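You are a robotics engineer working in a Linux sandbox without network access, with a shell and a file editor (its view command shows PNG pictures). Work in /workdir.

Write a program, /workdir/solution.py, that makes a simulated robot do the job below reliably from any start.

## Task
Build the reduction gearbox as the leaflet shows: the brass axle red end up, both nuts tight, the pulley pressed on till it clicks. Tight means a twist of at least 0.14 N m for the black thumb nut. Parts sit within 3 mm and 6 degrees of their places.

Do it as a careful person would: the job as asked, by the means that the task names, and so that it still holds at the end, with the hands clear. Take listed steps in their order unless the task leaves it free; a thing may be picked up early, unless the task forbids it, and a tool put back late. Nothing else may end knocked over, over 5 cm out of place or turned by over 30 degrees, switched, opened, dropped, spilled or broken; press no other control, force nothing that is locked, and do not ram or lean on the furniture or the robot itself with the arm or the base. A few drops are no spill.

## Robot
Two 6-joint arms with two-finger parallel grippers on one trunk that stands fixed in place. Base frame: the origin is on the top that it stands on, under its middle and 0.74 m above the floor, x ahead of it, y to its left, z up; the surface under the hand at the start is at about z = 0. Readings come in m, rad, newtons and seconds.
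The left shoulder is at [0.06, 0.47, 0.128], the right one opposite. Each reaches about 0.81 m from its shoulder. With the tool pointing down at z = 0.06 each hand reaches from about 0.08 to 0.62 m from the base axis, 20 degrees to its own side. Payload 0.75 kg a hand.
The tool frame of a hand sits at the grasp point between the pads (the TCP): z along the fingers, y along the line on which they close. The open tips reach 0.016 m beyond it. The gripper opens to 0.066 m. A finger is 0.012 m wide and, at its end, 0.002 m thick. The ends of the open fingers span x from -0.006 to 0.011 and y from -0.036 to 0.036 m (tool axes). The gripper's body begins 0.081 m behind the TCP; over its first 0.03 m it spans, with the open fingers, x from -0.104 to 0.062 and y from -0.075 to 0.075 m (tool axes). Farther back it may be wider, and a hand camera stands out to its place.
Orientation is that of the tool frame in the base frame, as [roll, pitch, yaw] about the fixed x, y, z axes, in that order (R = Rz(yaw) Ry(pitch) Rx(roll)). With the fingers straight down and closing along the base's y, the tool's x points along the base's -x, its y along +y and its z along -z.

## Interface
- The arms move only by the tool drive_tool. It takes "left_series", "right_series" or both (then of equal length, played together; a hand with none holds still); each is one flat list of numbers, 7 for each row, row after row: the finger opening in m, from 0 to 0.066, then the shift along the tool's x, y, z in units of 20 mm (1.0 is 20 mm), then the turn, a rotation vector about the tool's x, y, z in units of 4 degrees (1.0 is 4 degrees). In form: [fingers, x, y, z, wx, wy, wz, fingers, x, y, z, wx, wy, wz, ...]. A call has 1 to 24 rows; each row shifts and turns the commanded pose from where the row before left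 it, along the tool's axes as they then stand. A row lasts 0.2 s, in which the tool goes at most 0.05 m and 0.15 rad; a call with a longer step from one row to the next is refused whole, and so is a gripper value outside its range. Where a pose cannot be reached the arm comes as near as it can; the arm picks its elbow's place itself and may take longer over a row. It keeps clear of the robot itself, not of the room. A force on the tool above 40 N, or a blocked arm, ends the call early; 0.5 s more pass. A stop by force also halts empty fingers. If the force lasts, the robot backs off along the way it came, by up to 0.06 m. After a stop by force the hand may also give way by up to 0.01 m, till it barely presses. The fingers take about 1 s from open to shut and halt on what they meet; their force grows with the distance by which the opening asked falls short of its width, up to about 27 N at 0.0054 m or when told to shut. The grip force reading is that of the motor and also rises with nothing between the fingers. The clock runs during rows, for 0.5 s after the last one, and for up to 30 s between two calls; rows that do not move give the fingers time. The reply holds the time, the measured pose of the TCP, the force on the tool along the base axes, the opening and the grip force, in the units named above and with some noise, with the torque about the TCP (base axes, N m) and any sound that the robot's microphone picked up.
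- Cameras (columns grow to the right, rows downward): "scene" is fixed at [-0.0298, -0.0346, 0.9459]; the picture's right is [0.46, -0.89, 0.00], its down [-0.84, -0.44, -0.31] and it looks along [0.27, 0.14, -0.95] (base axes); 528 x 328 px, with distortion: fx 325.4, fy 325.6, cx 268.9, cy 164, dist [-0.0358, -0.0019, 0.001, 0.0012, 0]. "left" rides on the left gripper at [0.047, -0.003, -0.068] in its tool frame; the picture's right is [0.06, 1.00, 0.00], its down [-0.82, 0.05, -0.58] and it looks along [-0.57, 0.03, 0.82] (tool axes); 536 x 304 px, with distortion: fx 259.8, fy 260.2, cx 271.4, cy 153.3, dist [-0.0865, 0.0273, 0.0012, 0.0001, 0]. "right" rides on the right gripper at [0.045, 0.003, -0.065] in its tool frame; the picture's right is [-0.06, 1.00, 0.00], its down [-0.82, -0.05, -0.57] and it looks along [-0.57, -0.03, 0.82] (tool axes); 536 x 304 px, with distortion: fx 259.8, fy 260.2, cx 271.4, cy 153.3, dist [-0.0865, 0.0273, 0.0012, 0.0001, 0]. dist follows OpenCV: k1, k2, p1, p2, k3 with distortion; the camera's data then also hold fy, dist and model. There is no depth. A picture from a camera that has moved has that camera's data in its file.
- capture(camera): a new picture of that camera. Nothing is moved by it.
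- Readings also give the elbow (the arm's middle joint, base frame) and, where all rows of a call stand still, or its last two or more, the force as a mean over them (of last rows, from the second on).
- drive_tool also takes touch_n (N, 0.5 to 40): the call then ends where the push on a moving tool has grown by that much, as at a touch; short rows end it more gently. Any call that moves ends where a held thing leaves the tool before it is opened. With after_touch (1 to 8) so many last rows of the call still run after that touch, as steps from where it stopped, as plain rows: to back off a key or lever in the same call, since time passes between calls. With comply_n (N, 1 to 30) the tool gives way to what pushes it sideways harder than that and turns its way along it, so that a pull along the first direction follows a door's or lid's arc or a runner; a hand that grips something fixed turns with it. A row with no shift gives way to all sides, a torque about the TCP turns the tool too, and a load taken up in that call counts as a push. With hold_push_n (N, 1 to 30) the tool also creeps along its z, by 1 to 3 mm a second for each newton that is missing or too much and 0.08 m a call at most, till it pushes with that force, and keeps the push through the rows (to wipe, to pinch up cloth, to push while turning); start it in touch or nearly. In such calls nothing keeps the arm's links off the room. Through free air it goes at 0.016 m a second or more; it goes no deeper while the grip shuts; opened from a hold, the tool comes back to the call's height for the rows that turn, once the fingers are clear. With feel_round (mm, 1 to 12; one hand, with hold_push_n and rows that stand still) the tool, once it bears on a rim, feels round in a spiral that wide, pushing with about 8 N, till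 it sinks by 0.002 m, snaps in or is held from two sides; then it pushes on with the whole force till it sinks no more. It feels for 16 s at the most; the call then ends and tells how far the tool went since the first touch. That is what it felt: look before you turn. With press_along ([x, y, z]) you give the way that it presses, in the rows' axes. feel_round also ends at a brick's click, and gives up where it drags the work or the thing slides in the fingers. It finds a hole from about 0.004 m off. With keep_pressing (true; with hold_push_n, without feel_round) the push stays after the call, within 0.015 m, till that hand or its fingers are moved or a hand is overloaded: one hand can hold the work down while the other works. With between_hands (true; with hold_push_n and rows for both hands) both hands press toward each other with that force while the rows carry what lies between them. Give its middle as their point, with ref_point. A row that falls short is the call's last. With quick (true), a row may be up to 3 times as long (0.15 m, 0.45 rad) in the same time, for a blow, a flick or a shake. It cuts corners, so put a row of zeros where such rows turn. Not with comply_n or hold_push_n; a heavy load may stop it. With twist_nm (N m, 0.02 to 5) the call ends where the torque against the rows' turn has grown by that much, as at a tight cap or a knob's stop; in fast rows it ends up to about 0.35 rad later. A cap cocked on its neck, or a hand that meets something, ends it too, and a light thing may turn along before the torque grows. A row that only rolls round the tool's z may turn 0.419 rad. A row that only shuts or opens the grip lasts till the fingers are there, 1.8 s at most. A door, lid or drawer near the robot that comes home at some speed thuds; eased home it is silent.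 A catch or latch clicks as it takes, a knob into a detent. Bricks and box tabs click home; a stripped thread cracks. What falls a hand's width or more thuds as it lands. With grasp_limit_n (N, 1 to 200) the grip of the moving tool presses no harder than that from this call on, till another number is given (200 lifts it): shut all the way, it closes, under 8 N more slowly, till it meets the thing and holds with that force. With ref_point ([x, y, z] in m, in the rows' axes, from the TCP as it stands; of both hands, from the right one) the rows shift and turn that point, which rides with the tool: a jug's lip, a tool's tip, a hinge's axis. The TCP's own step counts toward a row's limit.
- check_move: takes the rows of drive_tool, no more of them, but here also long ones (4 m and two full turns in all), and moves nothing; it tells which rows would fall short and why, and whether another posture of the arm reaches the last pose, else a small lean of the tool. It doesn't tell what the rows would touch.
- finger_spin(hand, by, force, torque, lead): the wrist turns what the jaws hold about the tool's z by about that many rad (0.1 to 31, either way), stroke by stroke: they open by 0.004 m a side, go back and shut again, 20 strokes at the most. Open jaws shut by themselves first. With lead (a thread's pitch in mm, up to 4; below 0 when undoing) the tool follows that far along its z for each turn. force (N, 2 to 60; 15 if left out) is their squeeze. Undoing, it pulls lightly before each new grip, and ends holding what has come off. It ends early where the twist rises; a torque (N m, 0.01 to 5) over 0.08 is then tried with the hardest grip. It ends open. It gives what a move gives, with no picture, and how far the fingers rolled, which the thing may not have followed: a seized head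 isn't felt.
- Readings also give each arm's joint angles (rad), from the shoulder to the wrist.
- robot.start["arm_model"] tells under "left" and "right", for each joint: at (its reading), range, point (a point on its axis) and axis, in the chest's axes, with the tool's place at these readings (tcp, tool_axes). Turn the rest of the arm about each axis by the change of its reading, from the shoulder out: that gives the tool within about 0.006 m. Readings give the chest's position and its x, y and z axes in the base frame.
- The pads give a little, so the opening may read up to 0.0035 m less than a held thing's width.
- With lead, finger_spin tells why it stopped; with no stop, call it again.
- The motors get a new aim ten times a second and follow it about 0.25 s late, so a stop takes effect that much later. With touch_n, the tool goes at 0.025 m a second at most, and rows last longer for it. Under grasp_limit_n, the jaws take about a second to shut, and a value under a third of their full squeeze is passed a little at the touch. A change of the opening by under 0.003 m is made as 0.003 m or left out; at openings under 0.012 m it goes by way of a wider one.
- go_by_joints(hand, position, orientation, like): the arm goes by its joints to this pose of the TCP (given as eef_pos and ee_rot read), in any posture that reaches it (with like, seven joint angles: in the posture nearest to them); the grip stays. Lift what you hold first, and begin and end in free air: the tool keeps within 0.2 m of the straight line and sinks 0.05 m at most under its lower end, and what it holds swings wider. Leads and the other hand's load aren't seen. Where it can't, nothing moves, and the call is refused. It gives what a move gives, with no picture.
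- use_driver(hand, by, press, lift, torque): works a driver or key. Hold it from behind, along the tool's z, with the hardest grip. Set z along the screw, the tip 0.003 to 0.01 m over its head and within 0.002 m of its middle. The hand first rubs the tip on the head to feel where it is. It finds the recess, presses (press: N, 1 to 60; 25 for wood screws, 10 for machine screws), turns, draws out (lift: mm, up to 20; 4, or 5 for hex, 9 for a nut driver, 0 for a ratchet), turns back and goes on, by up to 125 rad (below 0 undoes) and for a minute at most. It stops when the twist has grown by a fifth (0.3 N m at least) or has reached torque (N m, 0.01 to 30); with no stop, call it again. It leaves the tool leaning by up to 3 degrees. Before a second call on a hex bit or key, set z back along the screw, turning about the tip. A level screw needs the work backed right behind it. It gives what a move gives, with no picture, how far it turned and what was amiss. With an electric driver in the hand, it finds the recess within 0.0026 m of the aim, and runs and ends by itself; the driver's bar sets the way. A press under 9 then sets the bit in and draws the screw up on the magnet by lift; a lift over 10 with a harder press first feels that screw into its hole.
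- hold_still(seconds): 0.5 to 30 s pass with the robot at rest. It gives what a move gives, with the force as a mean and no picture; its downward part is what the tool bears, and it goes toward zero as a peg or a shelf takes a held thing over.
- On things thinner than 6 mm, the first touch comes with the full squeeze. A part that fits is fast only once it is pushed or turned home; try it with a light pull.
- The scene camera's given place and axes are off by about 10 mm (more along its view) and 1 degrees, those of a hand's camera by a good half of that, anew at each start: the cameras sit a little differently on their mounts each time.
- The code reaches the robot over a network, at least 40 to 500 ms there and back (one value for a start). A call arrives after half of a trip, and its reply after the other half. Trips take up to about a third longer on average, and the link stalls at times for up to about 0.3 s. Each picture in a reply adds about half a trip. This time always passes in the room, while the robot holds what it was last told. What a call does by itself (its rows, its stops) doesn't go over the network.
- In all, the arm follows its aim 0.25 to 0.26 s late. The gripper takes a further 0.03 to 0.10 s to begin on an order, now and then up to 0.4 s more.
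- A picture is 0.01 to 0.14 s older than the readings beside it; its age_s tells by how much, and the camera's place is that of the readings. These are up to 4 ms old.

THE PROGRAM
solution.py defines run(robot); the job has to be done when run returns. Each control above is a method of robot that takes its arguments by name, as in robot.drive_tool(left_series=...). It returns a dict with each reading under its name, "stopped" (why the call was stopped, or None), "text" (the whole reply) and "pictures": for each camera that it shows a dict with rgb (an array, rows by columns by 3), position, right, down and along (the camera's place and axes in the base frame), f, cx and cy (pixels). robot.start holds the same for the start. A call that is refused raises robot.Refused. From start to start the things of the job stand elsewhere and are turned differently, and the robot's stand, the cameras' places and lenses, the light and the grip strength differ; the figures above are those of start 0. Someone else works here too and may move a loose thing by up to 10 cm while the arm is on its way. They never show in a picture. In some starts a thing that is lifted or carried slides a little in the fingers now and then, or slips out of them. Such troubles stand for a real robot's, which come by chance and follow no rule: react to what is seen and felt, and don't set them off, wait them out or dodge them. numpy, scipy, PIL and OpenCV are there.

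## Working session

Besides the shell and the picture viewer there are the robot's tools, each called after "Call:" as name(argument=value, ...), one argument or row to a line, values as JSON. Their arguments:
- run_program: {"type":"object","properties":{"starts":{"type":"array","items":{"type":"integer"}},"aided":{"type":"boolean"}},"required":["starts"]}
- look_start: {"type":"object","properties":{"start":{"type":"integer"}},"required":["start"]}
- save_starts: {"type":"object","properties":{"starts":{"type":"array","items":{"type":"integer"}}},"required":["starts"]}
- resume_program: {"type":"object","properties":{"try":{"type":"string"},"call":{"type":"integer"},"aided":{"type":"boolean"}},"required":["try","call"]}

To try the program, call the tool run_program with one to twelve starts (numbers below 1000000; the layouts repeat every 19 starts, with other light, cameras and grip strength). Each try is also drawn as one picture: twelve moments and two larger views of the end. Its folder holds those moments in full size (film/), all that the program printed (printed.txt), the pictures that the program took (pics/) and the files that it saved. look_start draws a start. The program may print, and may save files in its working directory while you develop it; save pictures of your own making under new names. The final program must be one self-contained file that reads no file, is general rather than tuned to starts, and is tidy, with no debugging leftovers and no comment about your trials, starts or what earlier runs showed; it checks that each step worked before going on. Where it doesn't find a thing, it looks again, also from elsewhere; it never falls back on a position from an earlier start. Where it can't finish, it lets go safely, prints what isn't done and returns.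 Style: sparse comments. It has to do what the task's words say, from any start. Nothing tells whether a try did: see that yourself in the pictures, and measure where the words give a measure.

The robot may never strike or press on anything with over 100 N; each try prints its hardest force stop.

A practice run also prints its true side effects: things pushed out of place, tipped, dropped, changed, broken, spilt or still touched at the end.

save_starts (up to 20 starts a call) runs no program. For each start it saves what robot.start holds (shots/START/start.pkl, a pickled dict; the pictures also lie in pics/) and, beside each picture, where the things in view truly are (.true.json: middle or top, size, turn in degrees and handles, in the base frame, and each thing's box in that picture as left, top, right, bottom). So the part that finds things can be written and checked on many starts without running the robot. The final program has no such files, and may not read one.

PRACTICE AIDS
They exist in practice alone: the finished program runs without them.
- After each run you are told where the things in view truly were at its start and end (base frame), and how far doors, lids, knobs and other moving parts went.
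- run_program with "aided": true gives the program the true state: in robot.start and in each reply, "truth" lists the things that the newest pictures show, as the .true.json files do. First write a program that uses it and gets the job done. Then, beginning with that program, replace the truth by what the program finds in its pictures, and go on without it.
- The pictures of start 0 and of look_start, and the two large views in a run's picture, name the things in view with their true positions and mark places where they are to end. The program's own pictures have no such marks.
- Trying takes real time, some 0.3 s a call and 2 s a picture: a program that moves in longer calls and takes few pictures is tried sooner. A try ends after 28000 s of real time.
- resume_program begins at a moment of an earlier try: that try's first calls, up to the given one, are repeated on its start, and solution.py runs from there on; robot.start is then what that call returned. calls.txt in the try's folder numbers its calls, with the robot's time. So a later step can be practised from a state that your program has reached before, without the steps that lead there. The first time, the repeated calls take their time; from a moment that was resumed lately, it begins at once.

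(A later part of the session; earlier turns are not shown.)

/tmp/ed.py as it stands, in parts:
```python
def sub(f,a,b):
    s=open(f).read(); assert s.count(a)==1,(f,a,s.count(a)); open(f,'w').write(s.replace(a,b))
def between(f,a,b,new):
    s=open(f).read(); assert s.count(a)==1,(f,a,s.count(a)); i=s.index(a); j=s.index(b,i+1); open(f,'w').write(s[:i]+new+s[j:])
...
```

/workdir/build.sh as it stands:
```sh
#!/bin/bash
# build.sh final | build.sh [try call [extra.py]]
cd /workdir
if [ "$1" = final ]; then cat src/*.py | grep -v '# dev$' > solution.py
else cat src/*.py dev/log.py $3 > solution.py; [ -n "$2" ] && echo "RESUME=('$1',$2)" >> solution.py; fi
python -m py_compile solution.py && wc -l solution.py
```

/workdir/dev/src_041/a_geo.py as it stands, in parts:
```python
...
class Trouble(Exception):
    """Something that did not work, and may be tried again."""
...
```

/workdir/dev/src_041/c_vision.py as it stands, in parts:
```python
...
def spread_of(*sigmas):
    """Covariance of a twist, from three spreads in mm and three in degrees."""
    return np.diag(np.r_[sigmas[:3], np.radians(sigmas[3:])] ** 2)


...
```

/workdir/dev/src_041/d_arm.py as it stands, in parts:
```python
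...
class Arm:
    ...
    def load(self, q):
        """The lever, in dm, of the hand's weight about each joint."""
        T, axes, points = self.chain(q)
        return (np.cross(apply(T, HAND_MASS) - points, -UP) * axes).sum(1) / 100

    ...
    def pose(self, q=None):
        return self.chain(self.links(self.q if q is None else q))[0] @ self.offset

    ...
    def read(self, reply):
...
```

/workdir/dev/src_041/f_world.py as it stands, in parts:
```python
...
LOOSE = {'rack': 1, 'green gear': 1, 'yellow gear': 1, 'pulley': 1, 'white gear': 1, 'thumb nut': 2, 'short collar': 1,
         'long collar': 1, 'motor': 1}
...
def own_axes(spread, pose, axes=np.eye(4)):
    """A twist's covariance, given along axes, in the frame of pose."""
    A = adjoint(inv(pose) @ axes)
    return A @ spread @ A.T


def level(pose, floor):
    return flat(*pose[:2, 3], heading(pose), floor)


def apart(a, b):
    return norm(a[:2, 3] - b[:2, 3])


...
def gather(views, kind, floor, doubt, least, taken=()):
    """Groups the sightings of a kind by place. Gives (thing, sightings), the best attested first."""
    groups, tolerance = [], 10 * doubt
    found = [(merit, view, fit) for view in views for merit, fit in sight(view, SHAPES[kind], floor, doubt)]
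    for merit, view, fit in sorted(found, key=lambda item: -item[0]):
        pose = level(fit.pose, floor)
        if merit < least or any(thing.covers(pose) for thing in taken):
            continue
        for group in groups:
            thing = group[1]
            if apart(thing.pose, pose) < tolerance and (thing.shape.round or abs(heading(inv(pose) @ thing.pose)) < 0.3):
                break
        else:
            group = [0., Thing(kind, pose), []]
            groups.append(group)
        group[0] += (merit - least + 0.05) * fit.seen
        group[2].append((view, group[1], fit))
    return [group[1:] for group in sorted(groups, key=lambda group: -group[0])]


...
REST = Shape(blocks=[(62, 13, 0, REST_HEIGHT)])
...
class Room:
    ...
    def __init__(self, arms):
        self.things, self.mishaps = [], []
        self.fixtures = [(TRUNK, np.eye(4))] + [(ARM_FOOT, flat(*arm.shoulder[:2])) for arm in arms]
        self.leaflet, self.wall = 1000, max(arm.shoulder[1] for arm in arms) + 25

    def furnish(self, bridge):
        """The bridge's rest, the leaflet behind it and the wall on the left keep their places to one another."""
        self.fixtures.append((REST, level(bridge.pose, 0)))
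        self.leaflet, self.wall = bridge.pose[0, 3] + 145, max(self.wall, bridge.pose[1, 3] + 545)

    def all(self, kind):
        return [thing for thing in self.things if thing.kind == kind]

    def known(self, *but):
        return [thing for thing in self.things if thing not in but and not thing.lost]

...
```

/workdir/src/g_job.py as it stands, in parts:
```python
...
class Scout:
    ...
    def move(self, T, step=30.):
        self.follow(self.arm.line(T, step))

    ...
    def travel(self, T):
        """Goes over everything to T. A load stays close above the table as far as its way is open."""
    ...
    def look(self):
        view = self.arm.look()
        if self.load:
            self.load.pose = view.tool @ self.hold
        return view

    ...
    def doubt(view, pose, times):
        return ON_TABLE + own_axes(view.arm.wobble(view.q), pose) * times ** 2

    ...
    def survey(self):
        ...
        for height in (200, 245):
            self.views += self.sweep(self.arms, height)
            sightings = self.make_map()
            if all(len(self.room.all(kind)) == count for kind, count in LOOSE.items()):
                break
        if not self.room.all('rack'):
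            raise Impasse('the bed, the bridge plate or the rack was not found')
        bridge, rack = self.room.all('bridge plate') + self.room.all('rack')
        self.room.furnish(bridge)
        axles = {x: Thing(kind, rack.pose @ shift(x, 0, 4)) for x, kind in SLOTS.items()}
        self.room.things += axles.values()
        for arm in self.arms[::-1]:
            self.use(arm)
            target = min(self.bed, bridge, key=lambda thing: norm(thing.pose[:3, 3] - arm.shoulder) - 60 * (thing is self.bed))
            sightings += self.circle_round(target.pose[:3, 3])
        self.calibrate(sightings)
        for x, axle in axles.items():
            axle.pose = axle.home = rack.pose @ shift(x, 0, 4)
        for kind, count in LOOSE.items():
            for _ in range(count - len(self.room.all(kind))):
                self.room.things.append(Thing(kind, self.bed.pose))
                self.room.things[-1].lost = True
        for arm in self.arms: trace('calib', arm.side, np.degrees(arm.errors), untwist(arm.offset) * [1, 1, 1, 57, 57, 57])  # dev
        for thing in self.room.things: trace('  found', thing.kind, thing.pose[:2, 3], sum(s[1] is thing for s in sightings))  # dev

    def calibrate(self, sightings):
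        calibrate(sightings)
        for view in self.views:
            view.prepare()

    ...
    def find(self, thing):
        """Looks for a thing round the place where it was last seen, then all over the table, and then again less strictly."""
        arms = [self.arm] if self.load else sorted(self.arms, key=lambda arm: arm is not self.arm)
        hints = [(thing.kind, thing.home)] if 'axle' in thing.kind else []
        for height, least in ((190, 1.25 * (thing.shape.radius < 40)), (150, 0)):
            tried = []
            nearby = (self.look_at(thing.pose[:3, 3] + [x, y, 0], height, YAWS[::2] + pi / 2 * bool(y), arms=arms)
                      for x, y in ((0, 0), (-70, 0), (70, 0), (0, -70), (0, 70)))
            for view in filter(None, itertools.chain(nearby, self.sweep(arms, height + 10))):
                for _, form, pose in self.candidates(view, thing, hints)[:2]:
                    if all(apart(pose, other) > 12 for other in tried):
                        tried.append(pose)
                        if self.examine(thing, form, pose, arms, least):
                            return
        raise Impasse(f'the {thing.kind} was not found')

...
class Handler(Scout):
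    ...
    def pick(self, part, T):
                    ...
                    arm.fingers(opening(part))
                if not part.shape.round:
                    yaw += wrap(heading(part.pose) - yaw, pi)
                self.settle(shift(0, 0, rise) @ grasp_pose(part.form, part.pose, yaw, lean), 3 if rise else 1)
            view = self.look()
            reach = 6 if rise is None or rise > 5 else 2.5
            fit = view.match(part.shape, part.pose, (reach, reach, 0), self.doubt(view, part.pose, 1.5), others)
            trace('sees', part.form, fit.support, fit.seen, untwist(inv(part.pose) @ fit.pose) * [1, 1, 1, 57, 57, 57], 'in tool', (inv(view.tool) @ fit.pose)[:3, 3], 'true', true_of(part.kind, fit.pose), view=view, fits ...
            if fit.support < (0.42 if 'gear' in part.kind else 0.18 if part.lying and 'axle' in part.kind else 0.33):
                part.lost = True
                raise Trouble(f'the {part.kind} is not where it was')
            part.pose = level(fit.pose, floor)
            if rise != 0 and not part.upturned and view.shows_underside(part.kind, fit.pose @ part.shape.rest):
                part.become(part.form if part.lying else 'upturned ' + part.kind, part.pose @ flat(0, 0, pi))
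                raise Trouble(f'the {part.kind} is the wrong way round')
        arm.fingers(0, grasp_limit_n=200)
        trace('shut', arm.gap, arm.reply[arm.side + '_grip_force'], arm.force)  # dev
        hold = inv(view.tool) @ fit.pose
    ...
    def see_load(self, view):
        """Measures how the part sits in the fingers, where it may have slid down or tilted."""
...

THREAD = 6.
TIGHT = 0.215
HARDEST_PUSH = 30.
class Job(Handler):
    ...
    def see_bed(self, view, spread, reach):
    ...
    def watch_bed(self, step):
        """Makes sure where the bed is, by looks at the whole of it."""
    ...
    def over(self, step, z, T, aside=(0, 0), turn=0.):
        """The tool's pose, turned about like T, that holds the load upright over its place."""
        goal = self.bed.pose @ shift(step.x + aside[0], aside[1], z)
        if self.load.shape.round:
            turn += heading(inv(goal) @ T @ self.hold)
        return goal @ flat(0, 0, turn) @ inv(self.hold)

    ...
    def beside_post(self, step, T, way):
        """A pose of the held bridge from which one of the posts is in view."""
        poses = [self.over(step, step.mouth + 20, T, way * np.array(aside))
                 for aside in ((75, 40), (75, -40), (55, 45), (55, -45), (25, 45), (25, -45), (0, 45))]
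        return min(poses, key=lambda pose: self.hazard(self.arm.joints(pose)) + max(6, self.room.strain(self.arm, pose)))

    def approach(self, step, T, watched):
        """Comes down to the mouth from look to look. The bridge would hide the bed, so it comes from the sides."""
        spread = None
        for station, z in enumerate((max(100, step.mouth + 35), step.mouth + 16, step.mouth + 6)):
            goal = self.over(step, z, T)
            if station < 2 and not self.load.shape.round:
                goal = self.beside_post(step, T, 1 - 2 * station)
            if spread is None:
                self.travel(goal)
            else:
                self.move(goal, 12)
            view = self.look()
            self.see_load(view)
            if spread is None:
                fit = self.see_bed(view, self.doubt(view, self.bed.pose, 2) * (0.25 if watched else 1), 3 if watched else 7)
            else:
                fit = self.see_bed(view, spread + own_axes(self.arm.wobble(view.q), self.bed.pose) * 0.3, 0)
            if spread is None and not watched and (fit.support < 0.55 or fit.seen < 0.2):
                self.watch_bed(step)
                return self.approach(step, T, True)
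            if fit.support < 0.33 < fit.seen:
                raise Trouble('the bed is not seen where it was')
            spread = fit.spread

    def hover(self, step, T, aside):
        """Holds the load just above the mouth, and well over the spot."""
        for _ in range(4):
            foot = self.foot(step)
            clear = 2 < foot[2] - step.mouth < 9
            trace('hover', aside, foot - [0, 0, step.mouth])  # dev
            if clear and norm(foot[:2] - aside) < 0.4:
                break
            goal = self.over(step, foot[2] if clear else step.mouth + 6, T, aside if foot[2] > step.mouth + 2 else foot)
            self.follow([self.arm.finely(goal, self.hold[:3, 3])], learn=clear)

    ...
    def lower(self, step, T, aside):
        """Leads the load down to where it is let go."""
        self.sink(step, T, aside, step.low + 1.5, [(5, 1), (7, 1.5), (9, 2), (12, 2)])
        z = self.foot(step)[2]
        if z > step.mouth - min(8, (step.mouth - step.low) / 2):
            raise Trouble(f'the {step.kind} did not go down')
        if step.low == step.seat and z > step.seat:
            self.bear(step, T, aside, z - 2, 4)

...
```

```bash
cd /workdir && python - <<'E'
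exec(open('dev/ed.py').read())
F='/workdir/src/f_world.py'
sub(F,"""        self.leaflet, self.wall = 1000, max(arm.shoulder[1] for arm in arms) + 25
""","""        self.leaflet, self.neighbour, self.wall = 1000, -1000, max(arm.shoulder[1] for arm in arms) + 25
""")
between(F,"    def furnish(self, bridge):","    def all(self, kind)",'''    def furnish(self, bridge):
        """The bridge's rest, the leaflet behind it, the next kit on the right and the wall on the left keep their order."""
        x, y = bridge.pose[:2, 3]
        self.fixtures[3:] = [(REST, level(bridge.pose, 0))]
        self.leaflet, self.neighbour, self.wall = x + 145, y - 315, max(self.wall, y + 545)

    def ours(self, pose):
        return pose[1, 3] > self.neighbour

''')
sub(G,"""        self.calibrate(sightings)
        for kind, count in LOOSE.items():
            for thing, seen in gather(self.views, kind, 0, 1.5, 0.5, self.room.things)[:count]:
""","""        self.calibrate(sightings)
        self.room.furnish(bridges[0][0])
        for kind, count in LOOSE.items():
            groups = gather(self.views, kind, 0, 1.5, 0.5, self.room.things)
            for thing, seen in [group for group in groups if self.room.ours(group[0].pose)][:count]:
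""")
sub(G,"""        self.room.furnish(bridge)
        axles""","""        axles""")
sub(G,"""        self.calibrate(sightings)
        for x, axle in axles.items():""","""        self.calibrate(sightings)
        self.room.furnish(bridge)
        for x, axle in axles.items():""")
sub(G,"""                    if all(apart(pose, other) > 12 for other in tried):
""","""                    if all(apart(pose, other) > 12 for other in tried) and (self.room.ours(pose) or not least):
""")
sub(G,"""                pose = level(fit.pose, floor)
                borne =""","""                pose, merit = level(fit.pose, floor), merit * min(1, 1.1 - abs(fit.pose[2, 3] - floor) / 20)
                borne =""")
sub(G,"""            if fit.support < (0.42 if 'gear' in part.kind else 0.18 if part.lying and 'axle' in part.kind else 0.33):
""","""            if rise is None and fit.seen < 0.5 and fit.support < 0.55:
                continue
            if fit.support < (0.18 if part.lying and 'axle' in part.kind else 0.42 if 'gear' in part.kind else 0.37):
""")
between(G,"    def approach(self, step, T, watched):","    def hover(self",'''    def approach(self, step, T, watched):
        """Comes down to the mouth from look to look. The bridge would hide the bed, so it comes from the sides."""
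        spread = None
        for station, z in enumerate((max(100, step.mouth + 35), step.mouth + 16, step.mouth + 6)):
            beside = station < 2 and not self.load.shape.round
            goal = self.beside_post(step, T, 1 - 2 * station) if beside else self.over(step, z, T)
            if station:
                self.move(goal, 12)
            else:
                self.travel(goal)
            view = self.look()
            self.see_load(view)
            wobble = own_axes(self.arm.wobble(view.q), self.bed.pose)
            if station:
                fit = self.see_bed(view, spread + wobble * (1 if beside else 0.3), 3 * beside)
            elif watched:
                fit = self.see_bed(view, WATCHED + wobble, 3)
            else:
                fit = self.see_bed(view, self.doubt(view, self.bed.pose, 2), 7)
                if fit.support < 0.55 or fit.seen < 0.2:
                    self.watch_bed(step)
                    return self.approach(step, T, True)
            if fit.support < 0.33 < fit.seen or beside and fit.support < 0.45 and self.room.early():
                raise Trouble('the bed is not seen where it was')
            spread = fit.spread

''')
sub(G,"""        if z > step.mouth - min(8, (step.mouth - step.low) / 2):
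""","""        wedged = step.kind == 'bridge plate' and z > step.seat + 4 and self.room.early()
        if wedged or z > step.mouth - min(8, (step.mouth - step.low) / 2):
""")
sub(G,"""THREAD = 6.
""","""WATCHED = spread_of(2, 2, 0.05, 0.05, 0.05, 0.5)
THREAD = 6.
""")
sub(F,"""    def all(self, kind):""","""    def early(self):
        \"\"\"Whether little has gone wrong in this step so far, so that a doubt is worth a new attempt.\"\"\"
        return len(self.mishaps) < 4

    def all(self, kind):""")
E
./build.sh 041_start41 587; sed -n 1,333p src/c_vision.py
```

```text
2220 solution.py


# ---------------------------------------------------------------- pictures

SIGHT = 460.
# Lowest and highest hue, and least strength.
TINTS = {'red': (-15, 16, 0.3), 'orange': (13, 40, 0.3), 'yellow': (34, 60, 0.4), 'green': (110, 152, 0.24),
         'brass': (30, 80, 0.1)}
# Corners of a finger in the tool's frame; y counts outward from its pad.
FINGER = np.array([[8.4, 0.25, 19.1], [-1.5, 0, 17.7], [15.6, 19.8, -20], [-15.3, 3.9, -20],
                   [22.5, 36, -50], [-26, 7, -50], [27, 5.5, -47], [-20, 45, -68], [15, 50, -68]])
FINGER_FACES = ConvexHull(FINGER).equations


def finger_corners(gap, side):
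    return (FINGER + [0, gap / 2, 0]) * [1, side, 1]


class Fingers:
    """The fingers' sharp edges, which show where the camera sits on the hand."""
    radius = 1000.

    def __init__(self, gap):
        edges = []
        for side in (-1, 1):
            near, far, outer, inner = finger_corners(gap, side)[:4]
            for a, b, start, end in ((near, outer, .04, .75), (far, inner, .04, .9), (near, far, .15, .85)):
                edges.append(segment(a + (b - a) * start, a + (b - a) * end, 1.2))
        self.fixed = np.vstack(edges)

    def edges(self, eye):
        return self.fixed


class Fit(NamedTuple):
    """A shape found in a picture. The last three tell what the picture alone says, in the camera's frame."""
    pose: np.ndarray
    spread: np.ndarray
    support: float
    seen: float
    relative: np.ndarray
    information: np.ndarray
    pull: np.ndarray


def spread_of(*sigmas):
    """Covariance of a twist, from three spreads in mm and three in degrees."""
    return np.diag(np.r_[sigmas[:3], np.radians(sigmas[3:])] ** 2)


@lru_cache(None)
def paint_kernels(size, yaw, step):
    """Averaging kernels over a patch of paint and over a band round it."""
    n = int((norm(size) + 10) / step)
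    points = grid(*[np.arange(-n, n + 1) * step] * 2) @ rot(0, 0, yaw)[:2, :2]
    out = (abs(points) - size).max(1) if np.ndim(size) else norm(points, axis=1) - size
    return [(mask / mask.sum()).astype(np.float32).reshape(2 * n + 1, -1) for mask in (out < 0, abs(out - 5) < 3)]


class View:
    """A picture of a hand's camera."""

    def __init__(self, picture, arm):
        self.arm, self.gap = arm, arm.gap
        self.q = arm.solve(camera_pose(picture) @ inv(arm.told_mount))
        self.focal = np.array([picture['f'], picture['fy']])
        self.centre = np.array([picture['cx'], picture['cy']])
        self.lens = picture['dist']
        self.rgb = picture['rgb']
        self.size = np.array(self.rgb.shape[1::-1])
        self.prepare()

    def prepare(self):
        """Takes up the arm's present calibration."""
        self.tool = self.arm.pose(self.q)
        self.camera = self.tool @ self.arm.mount
        self.eye = self.camera[:3, 3]
        self.free = np.ones(self.rgb.shape[:2], np.uint8)
        for side in (-1, 1):
            corners = apply(inv(self.arm.mount), finger_corners(self.gap, side))
            outline = np.vstack([segment(a, b, 2)[:, :3] for a, b in itertools.combinations(corners, 2)] + [corners])
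            hull = cv2.convexHull(self.project(outline[outline[:, 2] > 3]).round().astype(np.int32))
            cv2.fillConvexPoly(self.free, hull, 0)
        self.free = cv2.erode(self.free, np.ones((5, 5), np.uint8), borderValue=0)

    @property
    @lru_cache(2)
    def image(self):
        return cv2.GaussianBlur(self.rgb.astype(np.float32) / 255, (0, 0), 0.6)

    @property
    @lru_cache(2)
    def slopes(self):
        root = np.sqrt(self.image + 0.05)
        u, v = (cv2.Sobel(root, cv2.CV_32F, *order, scale=0.25) for order in ((1, 0), (0, 1)))
        return np.dstack([(u * u).sum(2), (u * v).sum(2), (v * v).sum(2)])

    def colour(self, name):
        """A map that is about 1 higher on that colour than around it."""
        image = self.image
        hue, strength, value = cv2.split(cv2.cvtColor(image, cv2.COLOR_RGB2HSV))
        if name in TINTS:
            (low, high, least), hue = TINTS[name], (hue + 60) % 360 - 60
            tint = (np.minimum(hue - low, high - hue) / 4).clip(0, 1) * ((strength - least) / 0.12).clip(0, 1)
            return np.maximum(tint, (value - 0.93) / 0.06) if name == 'brass' else tint
        if name == 'blue':
            blue = np.log((image[..., 2] + 0.05) / (image[..., 1] + 0.05))
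            return ((blue - np.percentile(blue[self.free > 0], 30) - 0.04) / 0.06).clip(0, 1) * (value > 0.2)
        if name == 'odd':
            odd = abs(np.log((image + 0.05) / (cv2.medianBlur(self.rgb, 25) / np.float32(255) + 0.05))).max(2)
            odd = cv2.morphologyEx(odd, cv2.MORPH_CLOSE, cv2.getStructuringElement(cv2.MORPH_ELLIPSE, (7, 7)))
            return (odd / 0.2).clip(0, 1)
        if name == 'pale':
            return 3 * np.log(image.min(2).clip(0.35))
        return -np.log(value + 0.03) * (1.3 if name == 'black' else 2.5)

    def project(self, points):
        """Pixels of points in the camera's frame."""
        depth = np.maximum(points[..., 2], 1e-3)
        x, y = points[..., 0] / depth, points[..., 1] / depth
        k1, k2, p1, p2, k3 = self.lens
        r2 = np.minimum(x * x + y * y, 2.5)
        gain = 1 + r2 * (k1 + r2 * (k2 + r2 * k3))
        pixels = np.stack([x * gain + 2 * p1 * x * y + p2 * (r2 + 2 * x * x),
                           y * gain + 2 * p2 * x * y + p1 * (r2 + 2 * y * y)], -1)
        return (pixels * self.focal + self.centre).clip(-3000, 3000)

    @staticmethod
    def sample(image, pixels):
        return cv2.remap(image, pixels.astype(np.float32), None, cv2.INTER_LINEAR)

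    def shows(self, points, others=()):
        """Which of these points of the room are in plain view."""
        pixels = self.project(apply(inv(self.camera), points))
        shown = ((pixels > 2) & (pixels < self.size - 3)).all(1)
        for side in (-1, 1):
            eye, ends = (apply(inv(self.tool), p) * [1, side, 1] - [0, self.gap / 2, 0] for p in (self.eye, points))
            slopes = (ends - eye) @ FINGER_FACES[:, :3].T + 1e-12
            meets = (0.7 - FINGER_FACES @ [*eye, 1]) / slopes
            shown &= np.where(slopes < 0, meets, 0).max(1) > np.where(slopes > 0, meets, 1).min(1)
        for thing in others:
            local = inv(thing.pose)
            shown &= ~thing.shape.hides(apply(local, points), apply(local, self.eye), -0.4)
        return shown

    def outline(self, shape, pose, others):
        """A shape's edges in plain view, and their share of those that face the camera."""
        edges = shape.edges(apply(inv(pose), self.eye))
        if others is None:
            return edges, 1.
        shown = self.shows(apply(pose, edges[:, :3]), others)
        return edges[shown], shown.mean()

    def place_edges(self, edges, relative):
        pixels = self.project(apply(relative, edges[:, :3]))
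        along = self.project(apply(relative, edges[:, :3] + 0.1 * edges[:, 3:])) - pixels
        along /= norm(along, axis=1, keepdims=True) + 1e-9
        return pixels, along, along[:, ::-1] * [-1, 1]

    def search(self, shape, pose, reach, step, others=(), turns=(0,), plenty=0.06, axes=None):
        """The pose within reach, along its own or other axes, where the shape's edges match the picture's best."""
        offsets = step * grid(*(range(-n, n + 1) for n in np.round(np.divide(reach, step)).astype(int)))
        blur = 0.35 * step * self.focal[0] / max(norm(pose[:3, 3] - self.eye), 60)
        image = cv2.GaussianBlur(self.slopes, (0, 0), blur) * hypot(1, blur)
        shifts = offsets @ (pose if axes is None else axes)[:3, :3].T
        best = -1, pose
        for turned in (pose @ flat(0, 0, turn) for turn in turns):
            edges = self.outline(shape, turned, others)[0]
            if len(edges) < 6:
                continue
            relative = inv(self.camera) @ turned
            u, v = self.place_edges(edges, relative)[2].T
            points = apply(relative, edges[:, :3]) + (shifts @ self.camera[:3, :3])[:, None]
            slopes = self.sample(image, self.project(points))
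            across = (slopes * np.c_[u * u, 2 * u * v, v * v]).sum(2).clip(0)
            along = (slopes[..., 0] + slopes[..., 2] - across).clip(0)
            contrast = (np.sqrt(across) - np.sqrt(along)).clip(0)
            scores = (contrast / (contrast + plenty)).mean(1)
            if scores.max() > best[0]:
                best = scores.max(), shift(*shifts[scores.argmax()]) @ turned
        return best[1]

    def nearest_edges(self, edges, relative, reach):
        """For each edge point: the picture's edge near it, the normal, its weight and its bright side."""
        pixels, along, normals = self.place_edges(edges, relative)
        steps = np.arange(-reach - 1, reach + 1.1, 0.5)
        line = pixels[:, None] + steps[:, None] * normals[:, None]
        profile = sum(self.sample(self.image, line + k * along[:, None]) for k in (-0.8, 0, 0.8)) / 3
        change, steps = profile[:, 2:] - profile[:, :-2], steps[1:-1]
        slope = norm(change, axis=2)
        peaks = (slope[:, 1:-1] >= slope[:, 2:]) & (slope[:, 1:-1] > slope[:, :-2])
        merit = peaks * np.sqrt(slope[:, 1:-1]) * np.exp(-0.5 * (steps[1:-1] / reach) ** 2)
        i, j = np.arange(len(edges)), merit.argmax(1) + 1
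        a, b, c = slope[i, j - 1], slope[i, j], slope[i, j + 1]
        offset = (steps[j] + 0.25 * (a - c) / np.minimum(a - 2 * b + c, -1e-9)).clip(-reach, reach)
        weights = ((b / np.sqrt(profile[i, j].mean(1) + 0.05) - 0.016) / 0.06).clip(0, 1) * peaks.any(1)
        return pixels + offset[:, None] * normals, normals, weights, np.sign(change[i, j].sum(1))

    def fit(self, shape, pose, spread, others=(), start=None, reaches=(3, 2, 1.5)):
        """Moves a shape that is expected at pose till its edges lie on the picture's.

        Bright areas may bleed over their edges, and the shape may seem a little wider or slimmer.
        """
        prior = np.diag(np.r_[np.zeros(6), 0.2 ** -2, (0.1 / shape.radius) ** -2])
        prior[:6, :6] = np.linalg.inv(spread)
        expected, relative = (inv(self.camera) @ M for M in (pose, pose if start is None else start))
        slack = np.zeros(2)
        for reach in reaches:
            edges, seen = self.outline(shape, self.camera @ relative, others)
            if len(edges) < 6:
                return Fit(pose, spread, 0., 0., expected, np.zeros((6, 6)), np.zeros(6))
            found, normals, weights, bright = self.nearest_edges(edges, relative, reach)
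            for _ in range(3):
                points = apply(relative, edges[:, :3])
                gain = normals * self.focal / points[:, 2:]
                gain = np.c_[gain, -(gain * points[:, :2]).sum(1) / points[:, 2]] @ relative[:3, :3]
                J = np.c_[gain, np.cross(edges[:, :3], gain), bright, (gain * edges[:, :3])[:, :2].sum(1)]
                miss = ((self.project(points) - found) * normals).sum(1) + J[:, 6:] @ slack
                trust = weights / (1 + (miss / (0.3 * reach)) ** 2) / 0.4 ** 2 * min(1, 60 / len(edges))
                H, g = J.T @ (J * trust[:, None]), J.T @ (trust * miss)
                step = -np.linalg.solve(H + prior, g + prior @ np.r_[untwist(inv(expected) @ relative), slack])
                relative, slack = relative @ twist(step[:6]), slack + step[6:]
        support = np.mean(np.sqrt(weights) * np.exp(-0.5 * (miss / 0.7) ** 2))
        information = H[:6, :6] - H[:6, 6:] @ np.linalg.solve((H + prior)[6:, 6:], H[6:, :6])
        pull = -np.linalg.solve(information + 0.01 * prior[:6, :6], (g + H @ step)[:6])
        return Fit(self.camera @ relative, np.linalg.inv(information + prior[:6, :6]), support, seen,
                   relative, information, pull)

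    def uncovered(self, things, floor):
        """Mask of the pixels that show neither the fingers nor what stands of these things above floor."""
        mask = np.ones_like(self.free)
        for thing in things:
            for lump in thing.shape.lumps:
                lump = apply(thing.pose, lump)
                points = apply(inv(self.camera), lump)
                points = points[points[:, 2] > 10]
                if len(points) and lump[:, 2].max() > floor + 2:
                    cv2.fillConvexPoly(mask, cv2.convexHull(self.project(points).round().astype(np.int32)), 0)
        return self.free & cv2.erode(mask, np.ones((5, 5), np.uint8))

    def contrast(self, colour, size, ground, step, yaws, mask):
        """For each yaw, a map over ground of how much a patch of that size stands out in that colour."""
        points = apply(inv(self.camera), ground)
        pixels = self.project(points)
        free = self.sample(mask, pixels) * (points[..., 2] > 20) * ((points ** 2).sum(2) < SIGHT ** 2)
        layer = np.dstack([self.sample(self.colour(colour), pixels) * free, free]).astype(np.float32)
        for yaw in yaws:
            inside, around = (cv2.filter2D(layer, -1, kernel, borderType=cv2.BORDER_CONSTANT)
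                              for kernel in paint_kernels(size, yaw, step))
            contrast = inside[..., 0] / (inside[..., 1] + 0.01) - around[..., 0] / (around[..., 1] + 0.01)
            yield np.where((inside[..., 1] > 0.6) & (around[..., 1] > 0.4) & (contrast > 0.1), contrast.clip(0, 1), -9)

    def proposals(self, shape, floor, centre, reach, most, others):
        """Poses on a level floor, near centre, where the picture has the shape's colours."""
        step = 2.5 if shape.radius < 40 else 4.
        axis = np.arange(-reach - shape.radius - 8, reach + shape.radius + 8, step, np.float32)
        ground = grid(axis + centre[0], axis + centre[1], [floor]).reshape(len(axis), len(axis), 3)
        yaws = [0.] if shape.round else np.radians(np.arange(0, 360, 7.5))
        scores = np.zeros((len(yaws), len(axis), len(axis)), np.float32)
        mask = self.uncovered(others, floor)
        for colour, x, size, z in reversed(shape.paint):
            maps = list(self.contrast(colour, size, ground + z * UP, step, yaws[:24 if np.ndim(size) else 1], mask))
            if x:
                maps = [cv2.dilate(maps[0], np.ones((3, 3), np.uint8))]
            for score, yaw, contrast in zip(scores, yaws, itertools.cycle(maps)):
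                score += np.roll(contrast, (-round(x * cos(yaw) / step), -round(x * sin(yaw) / step)), (0, 1))
            if scores.max() < 0:
                return []
        best, found = scores.max(0) / len(shape.paint), []
        while len(found) < most and best.max() > 0.25:
            i, j = np.unravel_index(best.argmax(), best.shape)
            found.append((best[i, j], flat(*ground[i, j, :2], yaws[scores[:, i, j].argmax()], floor)))
            best[np.hypot.outer(axis - axis[i], axis - axis[j]) < shape.radius + 6] = 0
        return found

    def match(self, shape, pose, reach, spread, others=()):
        """Searches near pose, within reach along its axes, and then fits."""
        if isinstance(shape, Tipped) and shape.height < 7:
            return self.gleam(shape, pose, reach, spread, others)
        small = shape.radius < 40
        turns = [0] if shape.round else np.linspace(-1, 1, 9 if small else 3) * min(5, max(reach)) / shape.radius
        if shape.teeth and norm(pose[:3, 3] - self.eye) < TEETH_RANGE:
            turns = np.arange(5) / 5 * 2 * pi / shape.teeth[0]
        step = max(0.5, max(reach) / 7, np.prod(np.add(reach, 0.25)) ** (1 / 3) / 6)
        start = self.search(shape, pose, reach, step, others, turns)
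        if small:
            pose = frame(start[:3, :3], pose[:3, 3])
        return self.fit(shape, pose, spread, others, start)

    def gleam(self, shape, pose, reach, spread, others):
        """Finds a lying axle by its bright middle, as its dark flanks fade into its shadow."""
        bright = np.log(self.image.max(2) + 0.05)
        along = np.arange(-shape.radius - 4.5, shape.radius + 5, 1.5)
        beyond = abs(along) > shape.radius
        offsets = grid(np.arange(-6, 6.1), np.arange(-reach[1], reach[1] + 0.1, 0.5), [0])
        best = 0., 0., pose
        for turned in (pose @ flat(0, 0, turn) for turn in np.radians(np.arange(-10, 10.1))):
            line = apply(turned, grid(along, [0], [3.2]))
            across = np.cross(turned[:3, 0], line - self.eye)
            across /= norm(across, axis=1, keepdims=True)
            shown = self.shows(line, others) & self.shows(line + 3 * across, others) & self.shows(line - 3 * across, others)
            points = line + (offsets @ turned[:3, :3].T)[:, None]
            left, middle, right = (self.sample(bright, self.project(apply(inv(self.camera), points + side * across)))
                                   for side in (-2.8, 0, 2.8))
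            rise = (middle - np.maximum(left, right)).clip(0) * shown
            rise = rise / (rise + 0.08)
            scores = (rise[:, ~beyond].sum(1) - rise[:, beyond].sum(1)) / (shown[~beyond].sum() + 2)
            scores -= 0.002 * abs(offsets[:, 0])
            if scores.max() > best[0]:
                best = scores.max(), shown[~beyond].mean(), turned @ shift(*offsets[scores.argmax()])
        return Fit(best[2], spread, *best[:2], None, None, None)

    def shows_underside(self, kind, pose):
        """Whether the top of a part that is thought to be at pose looks like its underside."""
        if kind not in UNDERSIDES or (self.eye - pose[:3, 3]) @ pose[:3, 2] < 0.5 * norm(self.eye - pose[:3, 3]):
            return False
        colour, *radii = UNDERSIDES[kind]
        rings = [apply(inv(self.camera) @ pose, circle(0, radius, SHAPES[kind].height)[None, :, :3]) for radius in radii]
        inner, outer = (np.median(self.sample(self.colour(colour), self.project(ring))) for ring in rings)
        trace('  underside', inner - outer) if inner - outer > 0.15 else None  # dev
        return inner - outer > 0.4

    def hunt(self, shape, pose, reach, others=()):
        """A rough search for a long thing that has been pushed and turned."""
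        return self.search(shape, pose, (reach, reach, 0), 3., others, np.radians(np.arange(-15, 16, 2.5)))

    def fit_mount(self):
        """Finds where the camera truly sits, from the fingers in the picture."""
        fingers, start = Fingers(self.gap), self.tool
        for reach, step in (((20, 16, 24), 2), ((3, 3, 5), 0.5)):
            start = self.search(fingers, start, reach, step, None, plenty=0.5)
        fit = self.fit(fingers, self.tool, spread_of(8, 8, 10, 0.5, 0.5, 0.5), None, start)
        return inv(fit.relative), fit
```

```bash
cd /workdir && echo "Room.neighbour=-1000" > dev/x_nb.py && ./build.sh 041_start41 587 dev/x_nb.py
```

```text
2221 solution.py
```

Call:
resume_program(
  try="041_start41",
  call=587,
  aided=true,
)

```text
start 41: the program ran to its end; ended at 1416 s after 406 calls; force stops 0; side effects: none; picture: runs/042_start41/film.png
truly, at the start (base frame, m): gearbox bed middle [0.175, 0.011, 0.041], turned 17.0 degrees; pinion motor middle [0.266, 0.392, 0.018], turned -151.0 degrees; long collar middle [0.21, -0.094, 0.009], turned -135.0 degrees; white nylon gear middle [0.285, -0.165, 0.008], turned -148.0 degrees; yellow nylon gear middle [0.459, 0.149, 0.008], turned 34.0 degrees; green nylon gear middle [0.318, 0.211, 0.007], turned 100.0 degrees; bridge plate middle [0.415, 0.0, 0.015], turned -90.0 degrees; black thumb nut middle [0.313, -0.034, 0.006], turned 169.0 degrees; black thumb nut middle [0.246, 0.146, 0.006], turned -97.0 degrees; output pulley middle [0.354, -0.226, 0.007], turned -134.0 degrees; drive wheel middle [0.365, -0.46, 0.03], turned 90.0 degrees; brass thumb nut middle [0.41, -0.39, 0.008], turned -90.0 degrees; tall spacer middle [0.345, -0.385, 0.014], turned -90.0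 degrees; robot chassis middle [0.31, -0.61, 0.042], turned -90.0 degrees; brass thumb nut middle [0.41, -0.334, 0.008], turned -90.0 degrees; tall spacer middle [0.345, -0.335, 0.014], turned -90.0 degrees
truly, at the end (base frame, m): gearbox bed middle [0.175, 0.011, 0.041], turned 17.0 degrees; pinion motor middle [0.122, -0.005, 0.024], turned 72.0 degrees; short steel axle middle [0.151, 0.003, 0.049], turned -126.0 degrees; short steel axle middle [0.182, 0.013, 0.049], turned -60.0 degrees; white nylon gear middle [0.151, 0.003, 0.042], turned -148.0 degrees; yellow nylon gear middle [0.182, 0.012, 0.051], turned -31.0 degrees; green nylon gear middle [0.215, 0.023, 0.059], turned 122.0 degrees; bridge plate middle [0.175, 0.01, 0.07], turned 17.0 degrees; black thumb nut middle [0.255, 0.035, 0.079], turned -14.0 degrees; black thumb nut middle [0.094, -0.014, 0.079], turned -102.0 degrees; output pulley middle [0.215, 0.023, 0.084], turned 16.0 degrees; drive wheel middle [0.365, -0.46, 0.03], turned 90.0 degrees; yellow drive motor middle [0.245, -0.465, 0.011], turned -90.0 degrees; long battery cell middle [0.273, -0.365, 0.012], turned -90.0 degrees; tall spacer middle [0.345, -0.385, 0.014], turned -90.0 degrees; long battery cell middle [0.227, -0.365, 0.012], turned -90.0 degrees
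  23.  104.1] true [215, 22] foot 105 tilt 0
[973] bed 0.73 0.47 [ 0.4  0.3  0.1  0.1 -0.1  0. ] at [171.3  11.6   0.8] true [175, 11] foot 0 tilt 0
[975] held 32.90 0.81 0.89 moved [-0.   0.  -0.1] up [-0.   0.3] est [211.4  22.1  96.2] true [215, 21] foot 97 tilt 0
[975] bed 0.73 0.48 [ 0.2 -0.  -0.   0.   0.  -0. ] at [171.5  11.6   0.8] true [175, 11] foot 0 tilt 0
[975] hover [0. 0.] [-1.4 -1.   7.3]
[976] hover [0. 0.] [0.1 0.3 7.4]
[977]   bear 4 0 to 87 [-0.5 -1.  80.9] [-1.1 -2.2  0.7] 
[978]   bear 4 0 to 78.36 [-0.9  0.2 76.4] [-1.  -1.7  3.3] 
[979]   bear 8 0.00 to 77 [-0.8  0.  76. ] [-1.4 -2.2  8.9] 
[980]   bear 12 0.00 to 77 [-0.7  0.4 75.6] [-1.  -0.1 14.2] 
[981]   bear 16 0.00 to 77 [-0.8  0.5 74.7] [-1.5 -1.7 15.1] ['heard: snap']
[988] bed 0.68 0.70 [ 0.4  0.4  0.8  0.5 -0.2  0.3] at [171.7  12.2   0.8] true [175, 11] foot 0 tilt 0
[988] inspect pulley 0.88 1.00 [ 0.   0.3 -1. ] or 0.87 [ 0.   0.2 -0.8] true [215, 23] foot 77 tilt 0
[993] ALL DONE 1416.20 871.60
```

```bash
cd /workdir && sed -n '/=== deliver/,/=== plan/p' runs/042_start41/printed.txt | head -28 | cut -c1-150; rm -rf dev/src_042; cp -r src dev/src_042; ./build.sh
```

```text
[607] === deliver 0.18 67 [-1.4  0.5  1.4  0.2  1.3 -1.8]
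[610] held 23.40 0.81 0.76 moved [-0. -0.  0.] up [-15.4   0.1] est [230.1  70.8 108.6] true [235, 70] foot 107 tilt 0
[610] bed 0.73 0.21 [-0.7 -0.6  0.6  0.  -0.   0.7] at [170.4   9.9   0.6] true [175, 10] foot 0 tilt 0
[612] held 23.40 0.86 0.76 moved [-0. -0. -0.] up [-15.4   0.2] est [110.9 -51.1 108.3] true [116, -52] foot 106 tilt 0
[612] bed 0.70 0.39 [-1.1  1.1  0.9  0.1  0.3 -0.6] at [168.9  10.5   1.5] true [175, 10] foot 0 tilt 0
[614] held 23.40 0.85 0.76 moved [-0.  0.  0.] up [-15.4   0.3] est [169.3  10.2  93.7] true [174, 10] foot 93 tilt 0
[614] bed 0.98 0.06 [ 0.2 -0.1 -0.3 -0.  -0.  -0.1] at [169.1  10.5   1.2] true [175, 10] foot 0 tilt 0
[614] hover [0. 0.] [-0.2 -0.1  4.2]
[615]   bear 4 0 to 87 [-0.2  1.1 81.1] [-0.4  3.4 -1.1] 
[616]   bear 4 0 to 78.55 [ 0.1  0.2 74.6] [0.1 1.7 0.1] 
[617]   bear 4 0 to 72.05 [ 0.1  0.  69. ] [-0.1  1.2 -0.4] 
[618]   bear 4 0 to 66.52 [-0.3 -0.5 67. ] [-1.   0.  10.4] 
[625] bed 0.75 0.60 [ 1.  -0.3  1.  -0.1  0.1 -0. ] at [170.   10.6   1. ] true [175, 10] foot 0 tilt 0
[625] inspect bridge plate 0.94 0.49 [-0.5 -0.3  0.4] or 0.94 [-0.5 -0.2  0.5] true [175, 10] foot 67 tilt 0
[645] === plan Step(kind='thumb nut', x=-84.0, seat=73, low=78, mouth=81) thumb nut 1.79 left lean 0.00 [-1.   0.3  2.  -0.   0.9 -0.2]
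[680] === deliver 1.88 78 [-1.5  0.5  1.3 -0.1  1.3  1.1]
[680] span [np.float64(-0.799999999999998)] [np.float64(1.2000000000000033)]
[682]   route 0 0.00 7.25
[684] held 20.60 0.83 0.76 moved [ 0.1  0.  -0.1] up [-0.8 -0.1] est [ 86.7 -15.7 117.8] true [91, -17] foot 116 tilt 0
[684] bed 0.60 0.45 [-0.   0.2  0.6  0.3 -0.  -0. ] at [169.9  10.7   0.6] true [175, 10] foot 0 tilt 0
[686] held 20.60 0.77 0.78 moved [ 0.1  0.  -0.1] up [-0.6 -0.1] est [ 88.7 -14.1  96. ] true [93, -15] foot 94 tilt 1
[686] bed 0.70 0.38 [ 0.1  0.1  0.1  0.2 -0.1  0. ] at [170.   10.9   0.7] true [175, 10] foot 0 tilt 0
[688] held 20.60 0.81 0.78 moved [ 0.1  0.  -0.1] up [-0.7 -0.2] est [ 87.4 -15.4  87.3] true [92, -16] foot 85 tilt 0
[688] bed 0.68 0.36 [-0.2 -0.1 -0.2  0.  -0.  -0. ] at [169.8  10.7   0.4] true [175, 10] foot 0 tilt 0
[688] hover [0. 0.] [-2.8  0.7  6.2]
[689] hover [0. 0.] [ 0.4 -0.8  6.3]
[690] hover [0. 0.] [-0.5  0.8  6.1]
[691] hover [0. 0.] [ 1.  -1.2  6.3]
2219 solution.py
```

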